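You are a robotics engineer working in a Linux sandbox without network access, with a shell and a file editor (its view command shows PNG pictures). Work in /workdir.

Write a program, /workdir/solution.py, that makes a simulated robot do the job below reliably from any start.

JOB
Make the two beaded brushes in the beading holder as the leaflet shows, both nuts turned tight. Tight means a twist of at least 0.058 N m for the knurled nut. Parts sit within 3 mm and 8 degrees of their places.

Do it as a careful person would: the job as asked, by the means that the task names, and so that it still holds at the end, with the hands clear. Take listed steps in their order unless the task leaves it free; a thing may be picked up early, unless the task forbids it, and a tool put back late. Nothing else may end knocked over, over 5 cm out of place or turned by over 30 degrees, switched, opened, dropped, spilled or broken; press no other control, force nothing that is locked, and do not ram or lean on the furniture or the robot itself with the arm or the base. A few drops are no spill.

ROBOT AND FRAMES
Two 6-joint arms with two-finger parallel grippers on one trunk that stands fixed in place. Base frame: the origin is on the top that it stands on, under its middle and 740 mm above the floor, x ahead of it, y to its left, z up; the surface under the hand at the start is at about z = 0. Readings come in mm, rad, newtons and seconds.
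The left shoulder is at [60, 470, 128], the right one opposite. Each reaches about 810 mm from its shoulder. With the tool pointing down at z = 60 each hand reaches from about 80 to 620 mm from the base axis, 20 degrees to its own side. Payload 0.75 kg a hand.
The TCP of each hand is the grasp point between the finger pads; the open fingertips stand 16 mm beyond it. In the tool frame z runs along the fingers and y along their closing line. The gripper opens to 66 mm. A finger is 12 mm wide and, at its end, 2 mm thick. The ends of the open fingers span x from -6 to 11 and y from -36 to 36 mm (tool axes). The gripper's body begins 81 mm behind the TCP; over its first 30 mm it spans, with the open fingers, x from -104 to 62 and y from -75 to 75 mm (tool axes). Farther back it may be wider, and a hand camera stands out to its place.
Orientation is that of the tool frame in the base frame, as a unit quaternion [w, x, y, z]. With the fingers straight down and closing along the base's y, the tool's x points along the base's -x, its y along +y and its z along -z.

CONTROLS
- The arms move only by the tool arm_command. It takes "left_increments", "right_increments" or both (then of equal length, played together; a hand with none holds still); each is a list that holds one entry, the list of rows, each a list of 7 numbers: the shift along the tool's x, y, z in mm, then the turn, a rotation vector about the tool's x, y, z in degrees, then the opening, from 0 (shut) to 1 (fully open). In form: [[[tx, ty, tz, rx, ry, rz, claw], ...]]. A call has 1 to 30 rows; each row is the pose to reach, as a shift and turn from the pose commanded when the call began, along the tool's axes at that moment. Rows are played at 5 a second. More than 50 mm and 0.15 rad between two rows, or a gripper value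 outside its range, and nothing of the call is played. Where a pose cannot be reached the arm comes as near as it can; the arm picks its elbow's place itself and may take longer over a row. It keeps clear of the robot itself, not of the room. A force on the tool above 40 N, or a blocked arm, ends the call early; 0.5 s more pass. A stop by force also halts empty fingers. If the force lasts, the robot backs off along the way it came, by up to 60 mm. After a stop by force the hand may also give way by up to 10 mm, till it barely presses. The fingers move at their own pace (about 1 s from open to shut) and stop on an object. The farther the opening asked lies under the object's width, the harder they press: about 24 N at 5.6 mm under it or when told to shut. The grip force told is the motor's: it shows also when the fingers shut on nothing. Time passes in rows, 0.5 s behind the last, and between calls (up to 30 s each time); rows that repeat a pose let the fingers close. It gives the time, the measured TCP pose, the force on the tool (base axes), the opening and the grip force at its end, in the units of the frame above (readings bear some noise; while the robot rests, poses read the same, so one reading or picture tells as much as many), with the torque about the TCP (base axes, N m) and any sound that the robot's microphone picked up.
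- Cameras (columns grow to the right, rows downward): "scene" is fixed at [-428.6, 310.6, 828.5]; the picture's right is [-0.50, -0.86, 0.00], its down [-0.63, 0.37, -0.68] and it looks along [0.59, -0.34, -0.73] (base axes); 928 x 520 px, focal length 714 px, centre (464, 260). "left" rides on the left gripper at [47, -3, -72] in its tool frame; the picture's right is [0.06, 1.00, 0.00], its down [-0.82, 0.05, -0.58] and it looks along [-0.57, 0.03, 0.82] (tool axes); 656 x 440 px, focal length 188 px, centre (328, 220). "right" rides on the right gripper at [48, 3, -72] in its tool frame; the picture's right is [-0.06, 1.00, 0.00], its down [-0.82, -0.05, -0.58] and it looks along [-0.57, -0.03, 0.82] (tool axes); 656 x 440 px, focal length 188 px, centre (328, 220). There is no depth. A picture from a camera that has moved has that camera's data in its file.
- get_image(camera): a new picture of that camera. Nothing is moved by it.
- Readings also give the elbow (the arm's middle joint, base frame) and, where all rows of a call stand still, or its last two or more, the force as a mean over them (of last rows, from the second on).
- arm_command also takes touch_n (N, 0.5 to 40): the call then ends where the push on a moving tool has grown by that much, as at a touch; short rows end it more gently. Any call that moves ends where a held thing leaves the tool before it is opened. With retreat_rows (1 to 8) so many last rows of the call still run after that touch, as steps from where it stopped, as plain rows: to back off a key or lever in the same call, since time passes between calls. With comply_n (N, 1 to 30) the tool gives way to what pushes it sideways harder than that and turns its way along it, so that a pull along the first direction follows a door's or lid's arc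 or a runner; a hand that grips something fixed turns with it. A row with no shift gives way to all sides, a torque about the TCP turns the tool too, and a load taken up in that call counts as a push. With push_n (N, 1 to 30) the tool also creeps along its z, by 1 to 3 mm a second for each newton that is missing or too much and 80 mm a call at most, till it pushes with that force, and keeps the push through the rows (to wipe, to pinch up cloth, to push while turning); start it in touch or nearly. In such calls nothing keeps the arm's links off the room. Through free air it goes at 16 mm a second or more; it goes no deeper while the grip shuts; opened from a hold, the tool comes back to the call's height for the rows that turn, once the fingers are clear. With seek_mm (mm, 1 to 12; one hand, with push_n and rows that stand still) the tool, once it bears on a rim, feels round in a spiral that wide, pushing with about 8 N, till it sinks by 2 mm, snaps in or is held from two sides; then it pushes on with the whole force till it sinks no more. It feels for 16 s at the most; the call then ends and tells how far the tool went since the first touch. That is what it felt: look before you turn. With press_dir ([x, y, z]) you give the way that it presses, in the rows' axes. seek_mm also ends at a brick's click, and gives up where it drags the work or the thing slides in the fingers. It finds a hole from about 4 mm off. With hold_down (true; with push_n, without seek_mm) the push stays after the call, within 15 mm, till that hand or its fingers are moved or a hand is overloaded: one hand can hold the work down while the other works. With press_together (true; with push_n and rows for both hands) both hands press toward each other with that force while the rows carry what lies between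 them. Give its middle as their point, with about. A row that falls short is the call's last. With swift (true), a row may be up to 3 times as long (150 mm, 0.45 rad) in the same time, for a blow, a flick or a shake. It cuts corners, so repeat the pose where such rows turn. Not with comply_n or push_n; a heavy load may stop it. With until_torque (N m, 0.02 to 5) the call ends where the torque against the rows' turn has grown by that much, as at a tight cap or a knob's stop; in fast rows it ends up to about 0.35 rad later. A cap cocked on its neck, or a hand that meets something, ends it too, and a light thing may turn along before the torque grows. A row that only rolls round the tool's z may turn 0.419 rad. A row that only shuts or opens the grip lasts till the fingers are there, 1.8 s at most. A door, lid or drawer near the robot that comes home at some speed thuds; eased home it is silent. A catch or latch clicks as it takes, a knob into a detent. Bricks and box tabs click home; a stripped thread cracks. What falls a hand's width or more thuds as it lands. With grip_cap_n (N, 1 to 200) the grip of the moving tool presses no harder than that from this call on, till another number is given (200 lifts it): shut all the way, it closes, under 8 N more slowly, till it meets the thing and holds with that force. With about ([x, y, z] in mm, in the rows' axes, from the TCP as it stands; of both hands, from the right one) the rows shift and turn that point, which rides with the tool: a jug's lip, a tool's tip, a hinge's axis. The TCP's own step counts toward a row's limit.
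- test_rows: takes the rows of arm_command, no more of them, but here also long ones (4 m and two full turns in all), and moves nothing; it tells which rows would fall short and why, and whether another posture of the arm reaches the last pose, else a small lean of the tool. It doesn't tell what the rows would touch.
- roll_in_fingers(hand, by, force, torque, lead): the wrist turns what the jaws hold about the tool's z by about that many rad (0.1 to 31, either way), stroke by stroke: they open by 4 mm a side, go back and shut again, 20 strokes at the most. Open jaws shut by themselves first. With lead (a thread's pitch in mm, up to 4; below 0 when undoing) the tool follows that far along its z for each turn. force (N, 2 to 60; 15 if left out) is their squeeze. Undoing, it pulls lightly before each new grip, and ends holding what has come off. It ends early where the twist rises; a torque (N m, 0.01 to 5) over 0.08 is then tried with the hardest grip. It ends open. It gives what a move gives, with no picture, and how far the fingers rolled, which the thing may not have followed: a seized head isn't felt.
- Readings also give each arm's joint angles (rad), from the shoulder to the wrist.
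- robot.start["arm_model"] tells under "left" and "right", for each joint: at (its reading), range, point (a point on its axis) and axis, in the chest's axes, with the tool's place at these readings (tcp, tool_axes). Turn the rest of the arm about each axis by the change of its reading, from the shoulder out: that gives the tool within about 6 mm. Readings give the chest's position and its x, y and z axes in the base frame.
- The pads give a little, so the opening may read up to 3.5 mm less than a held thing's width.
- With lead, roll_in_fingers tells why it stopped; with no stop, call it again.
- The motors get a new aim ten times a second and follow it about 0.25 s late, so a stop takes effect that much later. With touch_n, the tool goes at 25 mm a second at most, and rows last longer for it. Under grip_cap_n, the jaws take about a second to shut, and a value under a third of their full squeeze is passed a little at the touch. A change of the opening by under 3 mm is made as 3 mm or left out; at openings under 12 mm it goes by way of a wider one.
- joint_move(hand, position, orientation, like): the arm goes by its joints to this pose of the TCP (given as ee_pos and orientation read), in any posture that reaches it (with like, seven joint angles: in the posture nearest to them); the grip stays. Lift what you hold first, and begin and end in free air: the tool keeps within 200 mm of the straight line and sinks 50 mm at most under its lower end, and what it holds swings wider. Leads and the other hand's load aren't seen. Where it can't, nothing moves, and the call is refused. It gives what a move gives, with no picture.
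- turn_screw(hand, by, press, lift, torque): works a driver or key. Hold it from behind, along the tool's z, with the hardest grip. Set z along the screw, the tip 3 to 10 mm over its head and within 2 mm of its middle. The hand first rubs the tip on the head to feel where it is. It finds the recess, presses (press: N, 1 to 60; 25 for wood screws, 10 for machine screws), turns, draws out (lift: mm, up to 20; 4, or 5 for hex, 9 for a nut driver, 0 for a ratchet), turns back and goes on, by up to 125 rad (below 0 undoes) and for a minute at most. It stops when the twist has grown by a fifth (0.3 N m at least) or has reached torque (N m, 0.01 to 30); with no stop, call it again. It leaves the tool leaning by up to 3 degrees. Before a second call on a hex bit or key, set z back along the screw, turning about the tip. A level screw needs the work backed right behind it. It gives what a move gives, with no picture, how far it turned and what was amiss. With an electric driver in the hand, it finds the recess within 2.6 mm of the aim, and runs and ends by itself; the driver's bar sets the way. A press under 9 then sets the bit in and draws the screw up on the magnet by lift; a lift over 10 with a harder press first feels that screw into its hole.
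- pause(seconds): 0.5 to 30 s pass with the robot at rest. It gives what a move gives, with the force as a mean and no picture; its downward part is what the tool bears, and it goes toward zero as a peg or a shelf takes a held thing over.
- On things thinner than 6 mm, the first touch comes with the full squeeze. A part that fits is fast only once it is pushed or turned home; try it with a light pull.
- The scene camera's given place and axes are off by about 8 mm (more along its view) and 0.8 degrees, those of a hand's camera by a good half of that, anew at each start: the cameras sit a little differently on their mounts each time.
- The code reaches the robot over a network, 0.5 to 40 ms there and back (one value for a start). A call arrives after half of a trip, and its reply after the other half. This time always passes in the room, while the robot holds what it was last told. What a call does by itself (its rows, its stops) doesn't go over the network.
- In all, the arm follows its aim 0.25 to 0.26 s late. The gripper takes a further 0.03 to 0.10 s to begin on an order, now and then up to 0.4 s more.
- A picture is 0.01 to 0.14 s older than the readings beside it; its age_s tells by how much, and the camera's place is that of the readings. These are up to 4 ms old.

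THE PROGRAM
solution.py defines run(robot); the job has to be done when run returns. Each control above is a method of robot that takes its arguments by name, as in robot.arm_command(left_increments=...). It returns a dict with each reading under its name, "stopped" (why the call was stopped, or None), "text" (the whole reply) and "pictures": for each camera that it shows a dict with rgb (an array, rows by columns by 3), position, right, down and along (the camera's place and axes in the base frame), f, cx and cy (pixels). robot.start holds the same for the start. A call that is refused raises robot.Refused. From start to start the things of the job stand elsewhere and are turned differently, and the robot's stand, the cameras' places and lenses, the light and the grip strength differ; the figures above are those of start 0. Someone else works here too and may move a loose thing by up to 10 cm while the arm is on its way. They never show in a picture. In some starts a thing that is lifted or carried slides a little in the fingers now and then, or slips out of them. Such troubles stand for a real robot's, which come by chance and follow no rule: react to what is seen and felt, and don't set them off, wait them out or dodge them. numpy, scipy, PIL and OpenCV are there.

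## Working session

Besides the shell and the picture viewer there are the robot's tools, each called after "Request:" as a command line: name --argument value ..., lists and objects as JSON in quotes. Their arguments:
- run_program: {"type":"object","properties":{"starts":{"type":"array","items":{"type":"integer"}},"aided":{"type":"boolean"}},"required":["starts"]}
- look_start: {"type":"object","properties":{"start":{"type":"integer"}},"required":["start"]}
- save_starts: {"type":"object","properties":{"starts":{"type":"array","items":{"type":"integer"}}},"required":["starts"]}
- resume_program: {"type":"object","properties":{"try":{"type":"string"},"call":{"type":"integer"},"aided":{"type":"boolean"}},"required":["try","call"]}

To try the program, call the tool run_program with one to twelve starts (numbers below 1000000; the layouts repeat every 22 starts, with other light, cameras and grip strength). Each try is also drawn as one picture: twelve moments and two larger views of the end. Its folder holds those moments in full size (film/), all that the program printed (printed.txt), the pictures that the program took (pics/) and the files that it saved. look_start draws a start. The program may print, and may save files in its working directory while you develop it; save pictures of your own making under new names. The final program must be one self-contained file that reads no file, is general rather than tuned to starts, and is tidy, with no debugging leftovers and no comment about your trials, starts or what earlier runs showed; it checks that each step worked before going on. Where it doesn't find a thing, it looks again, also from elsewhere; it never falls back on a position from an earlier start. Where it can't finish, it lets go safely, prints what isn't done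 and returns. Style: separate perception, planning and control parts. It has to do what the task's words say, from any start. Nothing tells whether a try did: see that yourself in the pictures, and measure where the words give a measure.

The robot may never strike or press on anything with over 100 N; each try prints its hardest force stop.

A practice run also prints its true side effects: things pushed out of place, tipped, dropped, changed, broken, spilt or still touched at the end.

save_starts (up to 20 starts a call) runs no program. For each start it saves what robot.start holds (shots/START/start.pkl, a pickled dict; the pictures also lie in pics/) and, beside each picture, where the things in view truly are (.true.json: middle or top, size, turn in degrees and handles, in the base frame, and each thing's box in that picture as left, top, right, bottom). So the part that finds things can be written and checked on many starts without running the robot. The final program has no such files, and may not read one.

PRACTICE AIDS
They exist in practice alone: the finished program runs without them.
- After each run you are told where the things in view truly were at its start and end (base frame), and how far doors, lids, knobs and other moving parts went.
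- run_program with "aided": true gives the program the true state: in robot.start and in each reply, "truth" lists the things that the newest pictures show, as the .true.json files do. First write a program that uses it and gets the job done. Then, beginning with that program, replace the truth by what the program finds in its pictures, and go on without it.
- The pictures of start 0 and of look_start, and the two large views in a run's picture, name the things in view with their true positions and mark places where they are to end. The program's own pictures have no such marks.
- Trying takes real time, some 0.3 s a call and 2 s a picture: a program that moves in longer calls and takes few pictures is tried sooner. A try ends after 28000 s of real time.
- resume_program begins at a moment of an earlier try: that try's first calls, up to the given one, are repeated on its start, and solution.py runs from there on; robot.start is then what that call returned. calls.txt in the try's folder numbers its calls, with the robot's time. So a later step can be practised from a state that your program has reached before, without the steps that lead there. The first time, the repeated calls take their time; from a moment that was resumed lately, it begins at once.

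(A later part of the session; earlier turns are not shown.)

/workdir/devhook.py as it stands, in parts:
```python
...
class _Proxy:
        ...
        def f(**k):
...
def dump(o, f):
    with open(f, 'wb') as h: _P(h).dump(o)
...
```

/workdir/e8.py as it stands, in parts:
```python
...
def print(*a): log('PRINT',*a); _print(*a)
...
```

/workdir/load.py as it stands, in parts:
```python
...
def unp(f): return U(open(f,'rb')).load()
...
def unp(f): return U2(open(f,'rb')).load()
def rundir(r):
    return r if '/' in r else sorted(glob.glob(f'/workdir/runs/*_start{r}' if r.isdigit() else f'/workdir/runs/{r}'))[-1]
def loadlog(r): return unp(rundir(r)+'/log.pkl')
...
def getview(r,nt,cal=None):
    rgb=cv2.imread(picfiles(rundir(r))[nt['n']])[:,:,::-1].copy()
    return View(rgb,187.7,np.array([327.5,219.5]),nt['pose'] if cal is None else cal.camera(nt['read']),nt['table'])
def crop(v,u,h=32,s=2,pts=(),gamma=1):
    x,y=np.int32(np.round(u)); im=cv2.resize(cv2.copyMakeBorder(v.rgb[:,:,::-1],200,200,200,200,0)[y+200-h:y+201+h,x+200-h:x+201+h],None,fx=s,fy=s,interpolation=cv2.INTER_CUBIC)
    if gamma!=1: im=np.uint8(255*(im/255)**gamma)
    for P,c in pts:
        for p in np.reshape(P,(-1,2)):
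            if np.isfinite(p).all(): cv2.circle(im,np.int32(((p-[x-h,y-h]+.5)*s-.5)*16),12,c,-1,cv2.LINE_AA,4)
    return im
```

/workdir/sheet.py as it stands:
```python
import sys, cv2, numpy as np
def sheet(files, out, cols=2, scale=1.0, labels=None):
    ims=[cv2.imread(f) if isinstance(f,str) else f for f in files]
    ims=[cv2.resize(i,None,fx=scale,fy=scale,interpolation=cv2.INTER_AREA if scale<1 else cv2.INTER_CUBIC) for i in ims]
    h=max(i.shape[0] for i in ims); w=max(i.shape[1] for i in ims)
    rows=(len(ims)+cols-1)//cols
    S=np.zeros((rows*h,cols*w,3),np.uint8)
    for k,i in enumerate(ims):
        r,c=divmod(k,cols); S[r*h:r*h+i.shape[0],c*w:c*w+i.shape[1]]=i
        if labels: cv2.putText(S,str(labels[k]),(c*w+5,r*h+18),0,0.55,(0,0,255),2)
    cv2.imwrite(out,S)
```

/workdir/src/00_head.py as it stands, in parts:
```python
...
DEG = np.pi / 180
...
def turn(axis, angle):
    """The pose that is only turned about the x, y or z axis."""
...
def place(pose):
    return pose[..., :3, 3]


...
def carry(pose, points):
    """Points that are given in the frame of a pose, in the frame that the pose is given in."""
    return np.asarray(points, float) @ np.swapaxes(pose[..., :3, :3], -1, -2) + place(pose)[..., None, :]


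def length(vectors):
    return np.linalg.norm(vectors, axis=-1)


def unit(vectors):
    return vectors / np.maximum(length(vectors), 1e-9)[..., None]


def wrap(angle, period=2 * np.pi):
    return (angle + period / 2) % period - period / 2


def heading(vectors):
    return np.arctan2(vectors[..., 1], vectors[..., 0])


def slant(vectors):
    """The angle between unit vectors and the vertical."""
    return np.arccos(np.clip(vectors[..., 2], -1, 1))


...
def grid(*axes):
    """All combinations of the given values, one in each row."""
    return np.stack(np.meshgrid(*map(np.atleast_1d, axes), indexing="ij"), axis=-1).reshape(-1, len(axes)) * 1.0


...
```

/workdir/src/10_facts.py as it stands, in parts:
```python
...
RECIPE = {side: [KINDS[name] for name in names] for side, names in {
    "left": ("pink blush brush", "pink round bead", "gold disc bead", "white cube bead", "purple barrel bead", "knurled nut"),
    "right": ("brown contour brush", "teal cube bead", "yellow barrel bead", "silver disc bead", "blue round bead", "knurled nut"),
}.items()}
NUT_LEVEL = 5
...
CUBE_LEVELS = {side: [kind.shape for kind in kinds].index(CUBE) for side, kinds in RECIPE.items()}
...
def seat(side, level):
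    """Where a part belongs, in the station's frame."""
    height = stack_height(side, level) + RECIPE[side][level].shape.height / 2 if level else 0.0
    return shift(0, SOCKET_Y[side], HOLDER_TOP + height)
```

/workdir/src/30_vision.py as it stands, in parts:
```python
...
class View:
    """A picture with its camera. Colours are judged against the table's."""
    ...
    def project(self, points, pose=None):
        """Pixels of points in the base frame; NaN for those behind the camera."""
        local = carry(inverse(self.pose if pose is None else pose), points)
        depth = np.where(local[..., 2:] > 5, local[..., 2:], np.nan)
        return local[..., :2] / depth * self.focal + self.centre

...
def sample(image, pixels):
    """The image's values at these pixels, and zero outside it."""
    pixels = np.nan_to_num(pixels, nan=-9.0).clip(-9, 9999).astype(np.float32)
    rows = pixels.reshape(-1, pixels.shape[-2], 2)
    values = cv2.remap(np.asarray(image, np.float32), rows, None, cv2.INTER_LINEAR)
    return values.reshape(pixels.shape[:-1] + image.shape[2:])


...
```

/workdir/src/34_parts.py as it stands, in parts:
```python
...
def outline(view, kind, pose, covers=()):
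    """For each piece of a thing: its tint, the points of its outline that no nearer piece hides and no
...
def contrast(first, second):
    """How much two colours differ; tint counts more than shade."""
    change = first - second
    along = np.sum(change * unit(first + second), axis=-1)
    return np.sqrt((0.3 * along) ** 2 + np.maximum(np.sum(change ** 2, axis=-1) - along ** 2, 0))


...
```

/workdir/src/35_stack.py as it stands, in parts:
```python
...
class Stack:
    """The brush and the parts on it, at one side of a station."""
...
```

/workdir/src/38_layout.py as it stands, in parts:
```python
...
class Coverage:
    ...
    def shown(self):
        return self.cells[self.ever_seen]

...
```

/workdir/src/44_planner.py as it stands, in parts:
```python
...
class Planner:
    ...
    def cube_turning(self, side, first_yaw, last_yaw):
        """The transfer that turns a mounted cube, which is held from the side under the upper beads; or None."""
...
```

```bash
cd /workdir && cat t17.py t18.py t29.py load.py devhook.py | head -230
```

```text
from load import *
for r in sys.argv[1:]:
    calls,notes=loadlog(r); last={}
    print(r)
    for i,(name,k,o) in enumerate(calls):
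        for t in o.get('truth') or []:
            if t['name'] in('pink blush brush','brown contour brush','white cube bead','teal cube bead') and t['centre'][2]>70 and t['centre'][2]<115:
                y=(t['yaw']+45)%90-45
                if last.get(t['name'],[(0,99)])[-1][1]!=y: last.setdefault(t['name'],[]).append((i,y))
    for k,v in last.items(): print('  ',k[:6],' '.join(f'{i}:{y:.0f}' for i,y in v))
from load import *
r=sys.argv[1]; nm=sys.argv[2]; a,b=map(int,sys.argv[3:5]); calls,notes=loadlog(r)
for i in range(a,b+1):
    name,k,o=calls[i]
    h=next((x for x in('left','right') if x+'_increments' in k or k.get('hand')==x or k.get('camera')==x),'left')
    rows=k.get(h+'_increments',[[[0]*7]])[0]
    print(i,name[:5],h[0],len(rows),np.round(rows[-1],1).tolist() if name=='arm_command' else '','w',o.get(h+'_grip_width'),[(t['name'][:6],[round(c) for c in t['centre']],t['yaw'],t['tilt']) for t in o.get('truth') or [] if any(t['name'].startswith(x) for x in nm.split(','))])
from load import *
ims=[]; E=[]
for r in sys.argv[1:]:
    calls,notes=loadlog(r); V={n['n']:n for n in notes if n['kind']=='view'}
    out=[]
    for h in [n for n in notes if n['kind']=='cubeview']:
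        side=h['side']; lv=[k.shape for k in RECIPE[side]].index(CUBE); k=RECIPE[side][lv]; p=h['station']@seat(side,lv)
        v=getview(r,V[h['n']]); T=[t for t in calls[h['n']][2]['truth'] if t['name']==k.name]
        if not T or length(T[0]['centre']-place(p))>12: continue
        ty=wrap(T[0]['yaw'],90); mt=fit_shape([v],k,p,(1.5,1.5,1,.01,.01,.3))
        e=wrap(gap(p,mt.pose)[5]/DEG,90); d=unit(v.eye-place(p))
        out.append(f"{side[0]} t{ty:.0f} e{e:.1f} o{mt.outline:.2f} sl{slant(d)/DEG:.0f} az{wrap(heading(d)/DEG,90):.0f}")
        u=v.project([place(p)])[0]; im=crop(v,u,30,3,[(np.vstack([o[2] for o in outline(v,k,mt.pose)]),(0,0,255))]); cv2.putText(im,out[-1][:14],(4,14),0,.5,(255,255,255),1); ims.append(im)
    print(r,' | '.join(out))
sheet(ims[:24],'v/a.png',6)
"""dev: exec the sources into one namespace"""
import glob, sys, types, pickle, json
m=types.ModuleType('sol'); sys.modules['sol']=m
for f in sorted(glob.glob('/workdir/src/*.py')): exec(compile(open(f).read(),f,'exec'),m.__dict__)
globals().update({k:v for k,v in m.__dict__.items() if not k.startswith('__')})
from sheet import sheet
np.set_printoptions(precision=2,suppress=True,linewidth=190)
class U(pickle.Unpickler):
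    def find_class(s,mod,name):
        if mod.split('.')[0] not in('numpy','builtins','collections','scipy','copyreg') and name in m.__dict__: return m.__dict__[name]
        return super().find_class(mod,name)
def unp(f): return U(open(f,'rb')).load()
def truth0(s):
    th={}
    for f in glob.glob(f'/workdir/shots/{s}/pics/*.true.json'):
        for t in json.load(open(f))['things']: th[t['name'],tuple(t['centre'])]=t
    return list(th.values())
class U2(pickle.Unpickler):
    def persistent_load(s,p): return None if p[0]=='robot' else KINDS[p[1]] if p[0]=='kind' else m.__dict__[p[1]]
def unp(f): return U2(open(f,'rb')).load()
def rundir(r):
    return r if '/' in r else sorted(glob.glob(f'/workdir/runs/*_start{r}' if r.isdigit() else f'/workdir/runs/{r}'))[-1]
def loadlog(r): return unp(rundir(r)+'/log.pkl')
import functools
@functools.cache
def picfiles(d):
    calls,notes=unp(d+'/log.pkl'); files=sorted((f for f in glob.glob(d+'/pics/*.png') if not f.split('/')[-1].startswith('000')),key=lambda f:int(f.split('/')[-1].split('_')[0]))
    hand=[f for f in files if 'scene' not in f]; V=[n for n in notes if n['kind']=='view']
    return {n['n']:f for n,f in zip(V[::-1],hand[::-1])} if len(hand)>=len(V) else {n['n']:f for n,f in zip(V,hand)}
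def getview(r,nt,cal=None):
    rgb=cv2.imread(picfiles(rundir(r))[nt['n']])[:,:,::-1].copy()
    return View(rgb,187.7,np.array([327.5,219.5]),nt['pose'] if cal is None else cal.camera(nt['read']),nt['table'])
def crop(v,u,h=32,s=2,pts=(),gamma=1):
    x,y=np.int32(np.round(u)); im=cv2.resize(cv2.copyMakeBorder(v.rgb[:,:,::-1],200,200,200,200,0)[y+200-h:y+201+h,x+200-h:x+201+h],None,fx=s,fy=s,interpolation=cv2.INTER_CUBIC)
    if gamma!=1: im=np.uint8(255*(im/255)**gamma)
    for P,c in pts:
        for p in np.reshape(P,(-1,2)):
            if np.isfinite(p).all(): cv2.circle(im,np.int32(((p-[x-h,y-h]+.5)*s-.5)*16),12,c,-1,cv2.LINE_AA,4)
    return im


# ---------------------------------------------------------------- dev only
import pickle, time, sys, traceback, io
np.set_printoptions(precision=2, suppress=True, linewidth=190)
_LOG = open('log.txt', 'w'); _print = print
def log(*a):
    _print(f'[{_D.n} {_D.clock:.0f}s]', *a, file=_LOG, flush=True)
class _Dev:
    n = 0; clock = 0; calls = []; notes = []; truth = {}
_D = _Dev()
class _Proxy:
    def __init__(s, r):
        s._r = r; s.start = r.start; s.Refused = r.Refused
        _D.calls.append(('start', None, s._slim(r.start)))
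    def _slim(s, o):
        o = dict(o)
        if 'pictures' in o: o['pictures'] = {c: {k: v for k, v in p.items() if k != 'rgb'} for c, p in o['pictures'].items()}
        for t in o.get('truth') or []: _D.truth[t['name']] = t
        return o
    def __getattr__(s, name):
        if name.startswith('_'): raise AttributeError(name)
        def f(**k):
            _D.n += 1
            o = getattr(s._r, name)(**k)
            _D.calls.append((name, k, s._slim(o))); _D.clock = o.get('clock', _D.clock)
            if o.get('stopped'): log('STOPPED', name, o['stopped'])
            if name not in ('get_image', 'test_rows'):
                for l in o['text'].split('\n'):
                    if not l.startswith(('left_', 'right_', 'chest', 'clock', 'left joints allow', 'right joints allow', 'truth', 'stops so far', 'stopped in')) and l.strip(): log('TEXT', name, l[:300])
            return o
        return f
class _P(pickle.Pickler):
    def persistent_id(s, o):
        if isinstance(o, _Proxy): return ('robot',)
        if isinstance(o, Kind): return ('kind', o.name)
        if isinstance(o, Shape): return ('class', next(k for k in ('ROUND','DISC','BARREL','CUBE','NUT','BRUSH') if globals()[k] is o))
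        if isinstance(o, type) and globals().get(o.__name__) is o and o.__module__ == __name__: return ('class', o.__name__)
    def reducer_override(s, o):
        if isinstance(o, View): return View, (o.rgb, o.focal, o.centre, o.pose, o.table)
        return NotImplemented
class _U(pickle.Unpickler):
    def persistent_load(s, p): return _D.proxy if p[0] == 'robot' else KINDS[p[1]] if p[0] == 'kind' else globals()[p[1]]
def dump(o, f):
    with open(f, 'wb') as h: _P(h).dump(o)
def note(kind, **k):
    _D.notes.append(dict(kind=kind, n=_D.n, **k))
def checkpoint(job, name):
    dump((job, _D.n), f'ck_{name}.pkl'); log('CHECKPOINT', name, 'call', _D.n)
def restore(path):
    job, _D.n = _U(open(path, 'rb')).load(); return job
def _wrap(cls, name, after):
    f = cls[name] if isinstance(cls, dict) else getattr(cls, name)
    def g(*a, **k):
        r = f(*a, **k); after(r, *a, **k); return r
    if isinstance(cls, dict): cls[name] = g
    else: setattr(cls, name, g)
_wrap(Arm, 'look', lambda v, a: note('view', hand=a.name, read=a.read.copy(), pose=v.pose, table=v.table, width=a.width, tool=a.tool))
_wrap(Arm, 'follow', lambda r, a, P, learn=True, **k: note('follow', hand=a.name, read=a.read.copy(), aim=a.aim.copy(), way=a.way.copy(), known=a.aim_is_known, learn=learn, rows=len(P), err=P[-1] - a.joints, miss=a.miss(a.chain.tool(P[-1])), weight=a.chain.weight(a.read)))
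_real_run = globals().get('run')
def run(robot):
    _D.proxy = _Proxy(robot); t = time.time()
    import threading, os
    def _dog(): log('WATCHDOG'); traceback.print_stack(sys._current_frames()[_me], file=_LOG); _LOG.flush(); os._exit(3)
    _me = threading.get_ident(); _w = threading.Timer(globals().get('LIMIT', 3300), _dog); _w.daemon = True; _w.start()
    try:
        dev_main(_D.proxy)
    except BaseException:
        traceback.print_exc(file=_LOG); _LOG.flush(); _print(traceback.format_exc()[-200:])
    finally:
        _w.cancel(); dump((_D.calls, _D.notes), 'log.pkl'); _print(f'calls {_D.n} clock {_D.clock:.0f} real {time.time() - t:.0f}')
```

```bash
cd /workdir && cat src/30_vision.py && sed -n 1,175p src/34_parts.py
```

```text
# ======================================================================================================
# PERCEPTION: pictures
# ======================================================================================================

def picture_pose(picture):
    """The camera's pose as the picture tells it: x to the right, y down, z along the view."""
    pose = shift(*picture["position"])
    pose[:3, :3] = Rotation.from_matrix(np.stack([picture[k] for k in ("right", "down", "along")], 1)).as_matrix()
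    return pose


def chroma(rgb):
    """The logarithms of red and of blue over green; shade leaves them nearly as they are."""
    logs = np.log(rgb + 8.0)
    return logs[..., ::2] - logs[..., 1:2]


class Colours:
    """Colours that are scaled so that the table in full light is (100, 100, 100)."""

    def __init__(self, values):
        self.values, self.tint, self.light = values, chroma(values), values.mean(axis=-1)
        self.hue, self.strength = heading(self.tint) / DEG, length(self.tint)

    def are(self, name):
        """Whether they have one of the TINTS, or the table's own."""
        if name == "table":
            return (length((self.tint - (0.01, -0.02)) / (0.08, 0.13)) < 1) & (self.light > 30) & (self.light < 145)
        (low, high), (least, most) = TINTS[name]
        return (((self.hue - low) % 360 < high - low) & (self.strength > least) & (self.strength < most)
                & (self.light > (48 if name == "pale" else 24)))

    @cached_property
    def backdrop(self):
        return self.are("table") | self.are("wood")

    @cached_property
    def black(self):
        """The robot's own colour."""
        return (self.light < 24) | ((self.light < 38) & ~self.backdrop & (self.strength < 0.27))


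def table_colour(rgb, seed=None):
    """The colour of the table, which is the greenest of the large areas, in this camera's cast."""
    pixels = cv2.blur(rgb, (3, 3))[::3, ::3].reshape(-1, 3).astype(np.float32)
    pixels = pixels[pixels.mean(axis=1) > 60]
    tints = chroma(pixels)
    if seed is None:
        low, high = np.percentile(tints[:, 0], (2, 8))
        seed = np.median(pixels[(tints[:, 0] >= low) & (tints[:, 0] <= high)], axis=0)
    for _ in range(4):
        near = length((tints - chroma(seed)) / (0.05, 0.09)) < 1
        if near.sum() > 600:
            seed = np.median(pixels[near], axis=0)
    return seed


@dataclass
class View:
    """A picture with its camera. Colours are judged against the table's."""
    rgb: np.ndarray
    focal: float
    centre: np.ndarray
    pose: np.ndarray
    table: np.ndarray

    @classmethod
    def of(cls, picture, pose, table=None):
        centre = np.array([picture["cx"], picture["cy"]]) - 0.5
        return cls(picture["rgb"], picture["f"], centre, pose, table_colour(picture["rgb"], table))

    @cached_property
    def colour(self):
        return cv2.GaussianBlur(self.rgb.astype(np.float32), (0, 0), 0.6) * np.float32(100 / self.table)

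    @cached_property
    def colours(self):
        return Colours(cv2.GaussianBlur(self.colour, (0, 0), 0.7))

    @property
    def eye(self):
        return place(self.pose)

    def seen_from(self, frame):
        """The same picture with its camera's pose given in another frame."""
        view = copy(self)
        view.pose = inverse(frame) @ self.pose
        return view

    def project(self, points, pose=None):
        """Pixels of points in the base frame; NaN for those behind the camera."""
        local = carry(inverse(self.pose if pose is None else pose), points)
        depth = np.where(local[..., 2:] > 5, local[..., 2:], np.nan)
        return local[..., :2] / depth * self.focal + self.centre

    def rays(self, pixels):
        flat = (np.asarray(pixels) - self.centre) / self.focal
        return unit(np.concatenate([flat, np.ones_like(flat[..., :1])], axis=-1) @ self.pose[:3, :3].T)

    def at_height(self, pixels, z):
        """Where the pixels' rays meet a level plane."""
        rays = self.rays(pixels)
        return self.eye + rays * ((z - self.eye[Z]) / rays[..., Z])[..., None]

    def shows(self, pixels, border=0):
        return np.all((pixels >= border) & (pixels <= np.array(self.rgb.shape[1::-1]) - 1 - border), axis=-1)


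def sample(image, pixels):
    """The image's values at these pixels, and zero outside it."""
    pixels = np.nan_to_num(pixels, nan=-9.0).clip(-9, 9999).astype(np.float32)
    rows = pixels.reshape(-1, pixels.shape[-2], 2)
    values = cv2.remap(np.asarray(image, np.float32), rows, None, cv2.INTER_LINEAR)
    return values.reshape(pixels.shape[:-1] + image.shape[2:])


EDGE_STEP = 0.5


def profiles(view, pixels, normals, reach):
    """Colours along lines across an outline: the offsets, and for each offset the colour a little
    inside it, just inside it, just outside it and a little outside it."""
    offsets = np.arange(-reach - 2, reach + 2.01, EDGE_STEP)
    colours = sample(view.colour, pixels[:, None] + offsets[:, None] * normals[:, None])
    return offsets[4:-4], (colours[:, :-8], colours[:, 3:-5], colours[:, 5:-3], colours[:, 8:])


def best_edges(offsets, strength, allowed, least):
    """On each line, the offset of the strongest allowed edge, nearer ones being preferred, or NaN."""
    before, here, after = strength[:, :-2], strength[:, 1:-1], strength[:, 2:]
    peaks = allowed[:, 1:-1] & (here >= before) & (here >= after) & (here > least)
    best = np.argmax(peaks * here * np.exp(-0.5 * (offsets[1:-1] / offsets[-1]) ** 2), axis=1)
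    pick = np.arange(len(best)), best
    bend = np.minimum(before[pick] - 2 * here[pick] + after[pick], -1e-6)
    return np.where(peaks[pick], offsets[1:-1][best] + 0.5 * EDGE_STEP * (before[pick] - after[pick]) / bend, np.nan)


def robust_fit(residuals, values, prior, scale, rounds=4):
    """Values near zero (prior: their inverse covariance) that make most residuals small.
    Gives them, the residuals, and the normal equations of the residuals alone."""
    for _ in range(rounds):
        errors, jacobian = map(np.nan_to_num, slopes(residuals, values))
        weighted = jacobian.T / (scale ** 2 + errors ** 2)
        information, pull = weighted @ jacobian, weighted @ (jacobian @ values - errors)
        values = np.linalg.solve(information + prior, pull)
    return values, residuals(values[None])[0], (information, pull)
# ======================================================================================================
# PERCEPTION: fitting shapes to pictures
# ======================================================================================================

class Silhouette:
    """The convex outline of one piece of a shape in a picture."""

    def __init__(self, corners, pixels, tint, depth):
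        hull = cv2.convexHull(pixels.astype(np.float32), returnPoints=False)[:, 0]
        loop = np.r_[hull, hull[0]]
        sides = np.diff(pixels[loop], axis=0)
        self.loop, self.tint, self.depth = corners[loop], tint, depth
        self.normals = unit(sides)[:, ::-1] * (1, -1)
        self.limits = np.sum(self.normals * pixels[hull], axis=1)
        self.run = np.r_[0, np.cumsum(length(sides))]

    def marks(self):
        """Points spread evenly along it, in the shape's frame, with the outward normals in the picture."""
        count = int(np.clip(self.run[-1] / 2, 24, 70))
        along = (np.arange(count) + 0.5) / count * self.run[-1]
        points = np.stack([np.interp(along, self.run, column) for column in self.loop.T], axis=-1)
        return points, self.normals[np.searchsorted(self.run, along) - 1]

    def covers(self, pixels):
        return (pixels @ self.normals.T - self.limits).max(axis=1) < 1


def outline(view, kind, pose, covers=()):
    """For each piece of a thing: its tint, the points of its outline that no nearer piece hides and no
    like piece surrounds, their pixels, and their normals. Covers are the corners of pieces in front of it."""
    eye, silhouettes = place(inverse(pose) @ view.pose), []
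    in_front = [Silhouette(corners, view.project(corners), None, -np.inf) for corners in covers]
    for corners, tint in zip(kind.shape.pieces, kind.tints):
        pixels = view.project(carry(pose, corners))
        if not np.isnan(pixels).any():
            depth = np.abs(corners[:, Z].mean() - eye[Z]) - np.ptp(corners[:, Z]) / 2
            silhouettes.append(Silhouette(corners, pixels, tint, depth))
    for own in silhouettes:
        points, normals = own.marks()
        pixels = view.project(carry(pose, points))
        free = view.shows(pixels, 3)
        for other in silhouettes + in_front:
            if other is not own and (other.depth < own.depth or other.tint == own.tint):
                free &= ~other.covers(pixels + normals)
        if free.any():
            yield own.tint, points[free], pixels[free], normals[free]


def contrast(first, second):
    """How much two colours differ; tint counts more than shade."""
    change = first - second
    along = np.sum(change * unit(first + second), axis=-1)
    return np.sqrt((0.3 * along) ** 2 + np.maximum(np.sum(change ** 2, axis=-1) - along ** 2, 0))


def outline_edges(view, tint, pixels, normals, reach):
    """Offsets from an outline to the edges at which a thing stands out from the table or the wood, or
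    else at which its tint ends; and which of the outline's points are not lost to the black robot."""
    offsets, (inner, before, after, outer) = profiles(view, pixels, normals, reach)
    inner, outer, strength = Colours(inner), Colours(outer), contrast(before, after)
    stands_out = (length(inner.tint - outer.tint) > 0.07) | (inner.light > 1.25 * outer.light)
    on_backdrop = best_edges(offsets, strength, stands_out & outer.backdrop & (inner.light > 20), 2.0)
    on_clutter = best_edges(offsets, strength, inner.are(tint) & ~outer.are(tint) & ~outer.black, 3.0)
    open_to_view = ~outer.black[:, len(offsets) // 2]
    return np.where(open_to_view, np.where(np.isnan(on_backdrop), on_clutter, on_backdrop), np.nan), open_to_view


def find_bore(view, pixel, radius, reach):
    """The darkest spot of a bore's size near a pixel, and how dark it is against its surround (0 to 1)."""
    steps = np.arange(-np.ceil(reach + 2.5 * radius), np.ceil(reach + 2.5 * radius) + 0.1, 0.5)
    offsets = grid(steps, steps).reshape(len(steps), len(steps), 2)
    light = sample(view.colour, pixel + offsets).max(axis=-1)
    size = 2 * int(2.4 * radius) + 1
    closed = cv2.morphologyEx(light, cv2.MORPH_CLOSE, cv2.getStructuringElement(cv2.MORPH_ELLIPSE, (size + 6, size + 6)))
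    depth = 1 - (light + 5) / (closed + 5)
    smooth = cv2.GaussianBlur(depth, (0, 0), radius) * (length(offsets) <= reach)
    peak = np.unravel_index(np.argmax(smooth), smooth.shape)
    middle = offsets[peak]
    for _ in range(3):
        weights = np.clip(depth / (smooth[peak] + 1e-6) - 0.35, 0, 0.4) * (length(offsets - middle) < 1.5 * radius) + 1e-9
        middle = np.tensordot(weights, offsets, 2) / weights.sum()
    return pixel + middle, float(smooth[peak])


@dataclass
class End:
    """The end of a part that faces a camera, and the darkest spot that the picture shows near it."""
    view: View
    point: np.ndarray
    has_bore: bool
    pixel: np.ndarray
    darkness: float

    @classmethod
    def seen(cls, view, shape, pose, reach):
        facing = axis_of(pose, Z) @ unit(view.eye - place(pose))
        point = np.sign(facing) * (shape.height / 2 - BORE_MOUTH_DEPTH) * UP
        pixel = view.project(carry(pose, [point]))[0]
        if shape is BRUSH or abs(facing) < 0.45 or not view.shows(pixel):
            return None
        radius = BORE_RADIUS * view.focal / length(place(pose) - view.eye)
        return cls(view, point, np.sign(facing) in shape.mouths, *find_bore(view, pixel, radius, reach))

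    def miss(self, pose):
        return self.view.project(carry(pose, [self.point]))[..., 0, :] - self.pixel

    def support(self, pose):
        dark = np.clip((self.darkness - 0.25) / 0.2, -1, 1)
        return (dark if length(self.miss(pose)) < 2 else -1.0) if self.has_bore else -dark


def displaced(pose, steps):
    """A pose shifted, and turned about its own middle, along the axes of the frame it is given in."""
    return shift(*place(pose)) @ nudge(steps) @ shift(*-place(pose)) @ pose


@dataclass
class Match:
    """How a kind of thing fits the pictures: its pose, the share of its outline that lies on edges, and
    the support for its bore being where the pose has it, from -1 to 1."""
    kind: Kind
    pose: np.ndarray
    outline: float = 0.0
    bore: float = 0.0

    @property
    def score(self):
        return self.outline + 0.3 * self.bore


def fit_shape(views, kind, pose, spread, floor=None, reaches=(6, 3, 2), covers=()):
    """Moves a thing until it fits the pictures. Spread tells how far the pose may be off; a thing that
    rests on a floor keeps in touch with that height."""
    values, prior, shape = np.zeros(6), np.diag(np.array(spread, float) ** -2), kind.shape
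    for reach in reaches:
        current, edges, open_count = displaced(pose, values), [], 0
        for view in views:
            for tint, points, pixels, normals in outline(view, kind, current, covers):
                found, open_to_view = outline_edges(view, tint, pixels, normals, reach)
                good, open_count = np.isfinite(found), open_count + open_to_view.sum()
                edges.append((view, points[good], (pixels + found[:, None] * normals)[good], normals[good]))
        edge_count = sum(len(edge[1]) for edge in edges)
        if edge_count < 4:
            return Match(kind, pose)
        ends = [end for end in (End.seen(view, shape, current, reach + 1) for view in views) if end]

        def residuals(steps):
            poses = displaced(pose, steps)
            rows = [np.sum((view.project(carry(poses, points)) - pixels) * normals, axis=-1)
                    for view, points, pixels, normals in edges]
            rows += [np.tile(end.miss(poses), 5) for end in ends if end.has_bore and end.darkness > 0.3]
            if floor is not None:
                rows.append(np.tile((place(poses)[:, Z] - shape.reach_down(poses) - floor)[:, None], 30))
            return np.concatenate(rows, axis=-1)

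        values, errors, _ = robust_fit(residuals, values, prior, 0.3 * reach, rounds=3)
    pose = displaced(pose, values)
    on_edges = np.exp(-0.5 * (errors[:edge_count] / 0.7) ** 2).sum()
    return Match(kind, pose, on_edges / (open_count + 4), sum(end.support(pose) for end in ends) / max(len(ends), 1))


def inner_points(corners):
    """Points well inside a piece."""
    middle = corners.mean(axis=0)
    return middle + (corners[::max(len(corners) // 24, 1)] - middle) * 0.7


def tint_share(views, kind, poses, piece=0):
    """How much of a piece of a thing shows its tint where these poses have it."""
    points = carry(poses, inner_points(kind.shape.pieces[piece]))
    colours = [Colours(sample(view.colour, view.project(points))) for view in views]
    shown = sum(each.are(kind.tints[piece]).sum(axis=-1) for each in colours)
    return shown / (sum((~each.black).sum(axis=-1) for each in colours) + 3)
```

```bash
cd /workdir && cat > t36.py <<'E'
from load import *
import pickle
D=[]
for r in sorted(glob.glob('runs/024_*')):
    calls,notes=loadlog(r); V={n['n']:n for n in notes if n['kind']=='view'}
    H=[n for n in notes if n['kind']=='cubeview']; grp=[]
    for h in H:
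        if h['count']==1: grp.append([])
        grp[-1].append(h)
    for g in grp:
        side=g[0]['side']; k=RECIPE[side][CUBE_LEVELS[side]]
        T=[t for h in g for t in calls[h['n']][2]['truth'] if t['name']==k.name]
        if not T: continue
        vs=[getview(r,V[h['n']]) for h in g]
        D.append(dict(run=r,side=side,station=g[0]['station'],yaw=wrap(T[0]['yaw'],90),views=[(v.rgb,v.focal,v.centre,v.pose,v.table) for v in vs]))
pickle.dump(D,open('cubes.pkl','wb')); print(len(D))
ims=[]
for d in D[::5]:
    st=Stack(d['station'],d['side']); p=st.seat(CUBE_LEVELS[d['side']])
    for a in d['views']:
        v=View(*a); u=v.project([place(p)])[0]; im=crop(v,u,34,3); e=unit(v.eye-place(p))
        cv2.putText(im,f"{d['run'][-2:]} y{d['yaw']:.0f} s{slant(e)/DEG:.0f} a{heading(e)/DEG:.0f} d{length(v.eye-place(p)):.0f}",(2,12),0,.42,(255,255,255),1); ims.append(im)
sheet(ims[:36],'v/a.png',6)
E
python t36.py
```

```text
63
```

View /workdir/v/a.png

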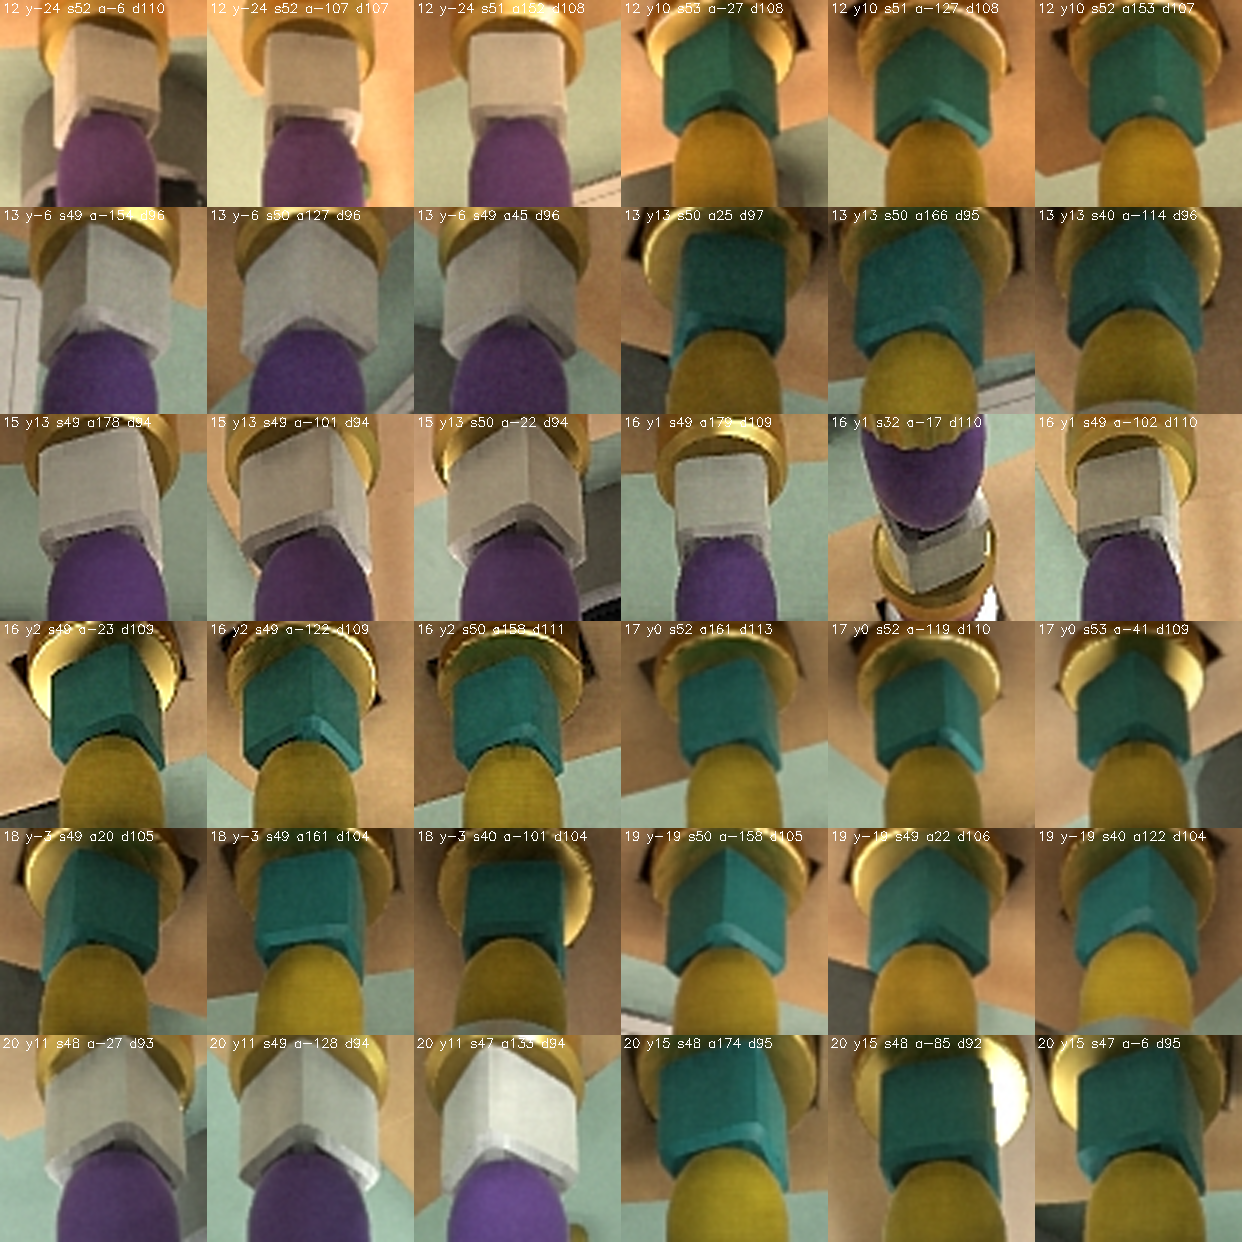

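```bash
cd /workdir && cat > t37.py <<'E'
from load import *
import pickle,time
D=pickle.load(open('cubes.pkl','rb'))
def scores(st,v,cap=12,d=1.2,scales=(.94,1,1.06),inner=0):
    level=CUBE_LEVELS[st.side]; kind=st.shown(level)
    covers=[carry(st.seat(u),1.12*st.shown(u).shape.corners) for u in range(level+1,NUT_LEVEL+1)]
    mid=v.project([place(st.seat(level))])[0]
    sh=grid(np.arange(-6,6.1,.75),np.arange(-6,6.1,.75)); out=[]
    for yaw in YW:
        _,pts,px,nm=next(outline(v,kind,st.seat(level)@turn(Z,yaw),covers))
        P=(mid+(px-mid)*np.array(scales)[:,None,None])[:,None]+sh[:,None]
        c=contrast(sample(v.colour,P-d*nm),sample(v.colour,P+d*nm))
        out.append((c/(c+cap)).mean(-1).max())
    return np.array(out)
YW=np.arange(-45,45,2)*DEG
def peak(s):
    s=ndimage.gaussian_filter1d(s,1.2,mode='wrap'); k=np.argmax(s); a,b,c=s[k-1],s[k],s[(k+1)%len(s)]
    return YW[k]/DEG+2*.5*(a-c)/(a-2*b+c)
if __name__=='__main__':
  for opt in (dict(),dict(cap=25),dict(cap=6),dict(d=.8),dict(scales=(1,))):
    E1=[];E3=[];t=time.time()
    for d in D:
        st=Stack(d['station'],d['side']); S=[scores(st,View(*a),**opt) for a in d['views']]
        E1+=[wrap(peak(s)-d['yaw'],90) for s in S]; E3.append(wrap(peak(sum(S))-d['yaw'],90))
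    E1,E3=np.array(E1),np.array(E3)
    print(opt,'single',np.percentile(abs(E1),(50,90,100)),'three',E3.mean().round(2),np.percentile(abs(E3),(50,90,100)),f'{(time.time()-t)/len(E1):.2f}s')
E
python t37.py
```

```text
{} single [0.85 2.29 5.18] three 0.14 [0.72 1.52 2.66] 0.22s
{'cap': 25} single [0.79 2.15 5.06] three 0.15 [0.7  1.34 2.46] 0.21s
{'cap': 6} single [0.91 2.39 5.52] three 0.15 [0.75 1.58 3.01] 0.21s
{'d': 0.8} single [0.82 2.09 4.9 ] three 0.17 [0.73 1.39 2.38] 0.21s
{'scales': (1,)} single [2.06 4.59 8.4 ] three -0.17 [1.52 3.61 6.02] 0.08s
```

```bash
cd /workdir && cat > t38.py <<'E'
from t37 import *
for opt in (dict(cap=25,d=1,scales=(.92,.96,1,1.04,1.08)),dict(cap=50,d=1,scales=(.92,.96,1,1.04,1.08))):
    E1=[];E2=[];E3=[];Q=[]
    for d in D:
        st=Stack(d['station'],d['side']); S=[scores(st,View(*a),**opt) for a in d['views']]
        E1+=[wrap(peak(s)-d['yaw'],90) for s in S]; E3.append(wrap(peak(sum(S))-d['yaw'],90)); E2.append(wrap(peak(sum(S[:2]))-d['yaw'],90)); Q.append((sum(S).max()/sum(S).min(),np.mean(S,0).max()))
    print(opt,[np.percentile(np.abs(E),(50,90,100)) for E in (E1,E2,E3)],np.percentile(Q,(0,10,50,100),axis=0).T)
E
python t38.py
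cat > t39.py <<'E'
from load import *
for r,side in (('024_start12','left'),('024_start12','right'),('024_start19','right'),('024_start19','left'),('024_start21','left'),('024_start21','right'),('024_start17','left'),('024_start17','right'),('024_start14','left'),('024_start14','right')):
    d=rundir(r); f=sorted(glob.glob(d+'/ck_*5.pkl')) or sorted(glob.glob(d+'/ck_*2.pkl'))
    job,_=unp(f[-1]); L=job.layout; L.levels={'left':6,'right':6}; P=job.bench.planner
    print(r,side,place(L.station).round(),' '.join(f'{y}:'+(lambda t:'-' if t is None else f'{t.hand[0]}{t.cost:.0f}')(P.cube_turning(side,y*DEG,y*DEG)) for y in range(-44,46,8)))
E
python t39.py
```

```text
{'cap': 25, 'd': 1, 'scales': (0.92, 0.96, 1, 1.04, 1.08)} [array([0.63, 1.75, 3.82]), array([0.6 , 1.48, 2.79]), array([0.52, 1.15, 2.06])] [[1.27 1.33 1.44 1.69]
 [0.38 0.4  0.45 0.52]]
{'cap': 50, 'd': 1, 'scales': (0.92, 0.96, 1, 1.04, 1.08)} [array([0.64, 1.84, 3.99]), array([0.6 , 1.37, 2.92]), array([0.51, 1.14, 2.16])] [[1.3  1.39 1.51 1.75]
 [0.24 0.26 0.3  0.35]]
024_start12 left [168. -52.   0.] -44:l0 -36:l0 -28:l0 -20:l0 -12:r0 -4:r6 4:l9 12:l1 20:l0 28:l0 36:l0 44:l0
024_start12 right [168. -52.   0.] -44:r1 -36:r1 -28:r1 -20:r1 -12:r1 -4:r1 4:r1 12:r1 20:r1 28:r1 36:r1 44:r1
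024_start19 right [169.  49.   0.] -44:r1 -36:r1 -28:r1 -20:r1 -12:r1 -4:r5 4:l5 12:l1 20:r1 28:r1 36:r1 44:r1
024_start19 left [169.  49.   0.] -44:l0 -36:l0 -28:l0 -20:l0 -12:l0 -4:l0 4:l0 12:l0 20:l0 28:l0 36:l0 44:l0
024_start21 left [116. -48.   0.] -44:l0 -36:l0 -28:l0 -20:l0 -12:r0 -4:r0 4:l2 12:l0 20:l0 28:l0 36:l0 44:l0
024_start21 right [116. -48.   0.] -44:r1 -36:r1 -28:r1 -20:r1 -12:r1 -4:r1 4:r1 12:r6 20:r1 28:r1 36:r1 44:r1
024_start17 left [166.  -1.   0.] -44:l0 -36:l0 -28:l0 -20:l0 -12:l0 -4:l9 4:l5 12:l0 20:l0 28:l0 36:l0 44:l0
024_start17 right [166.  -1.   0.] -44:r1 -36:r1 -28:r1 -20:r1 -12:r1 -4:r2 4:r8 12:r1 20:r1 28:r1 36:r1 44:r1
024_start14 left [139. -51.   0.] -44:r0 -36:r0 -28:r0 -20:r0 -12:r0 -4:r0 4:r0 12:r0 20:r0 28:r0 36:r0 44:r0
024_start14 right [139. -51.   0.] -44:l1 -36:l1 -28:l1 -20:l2 -12:r1 -4:r1 4:l2 12:l1 20:l1 28:l1 36:l1 44:l1
```

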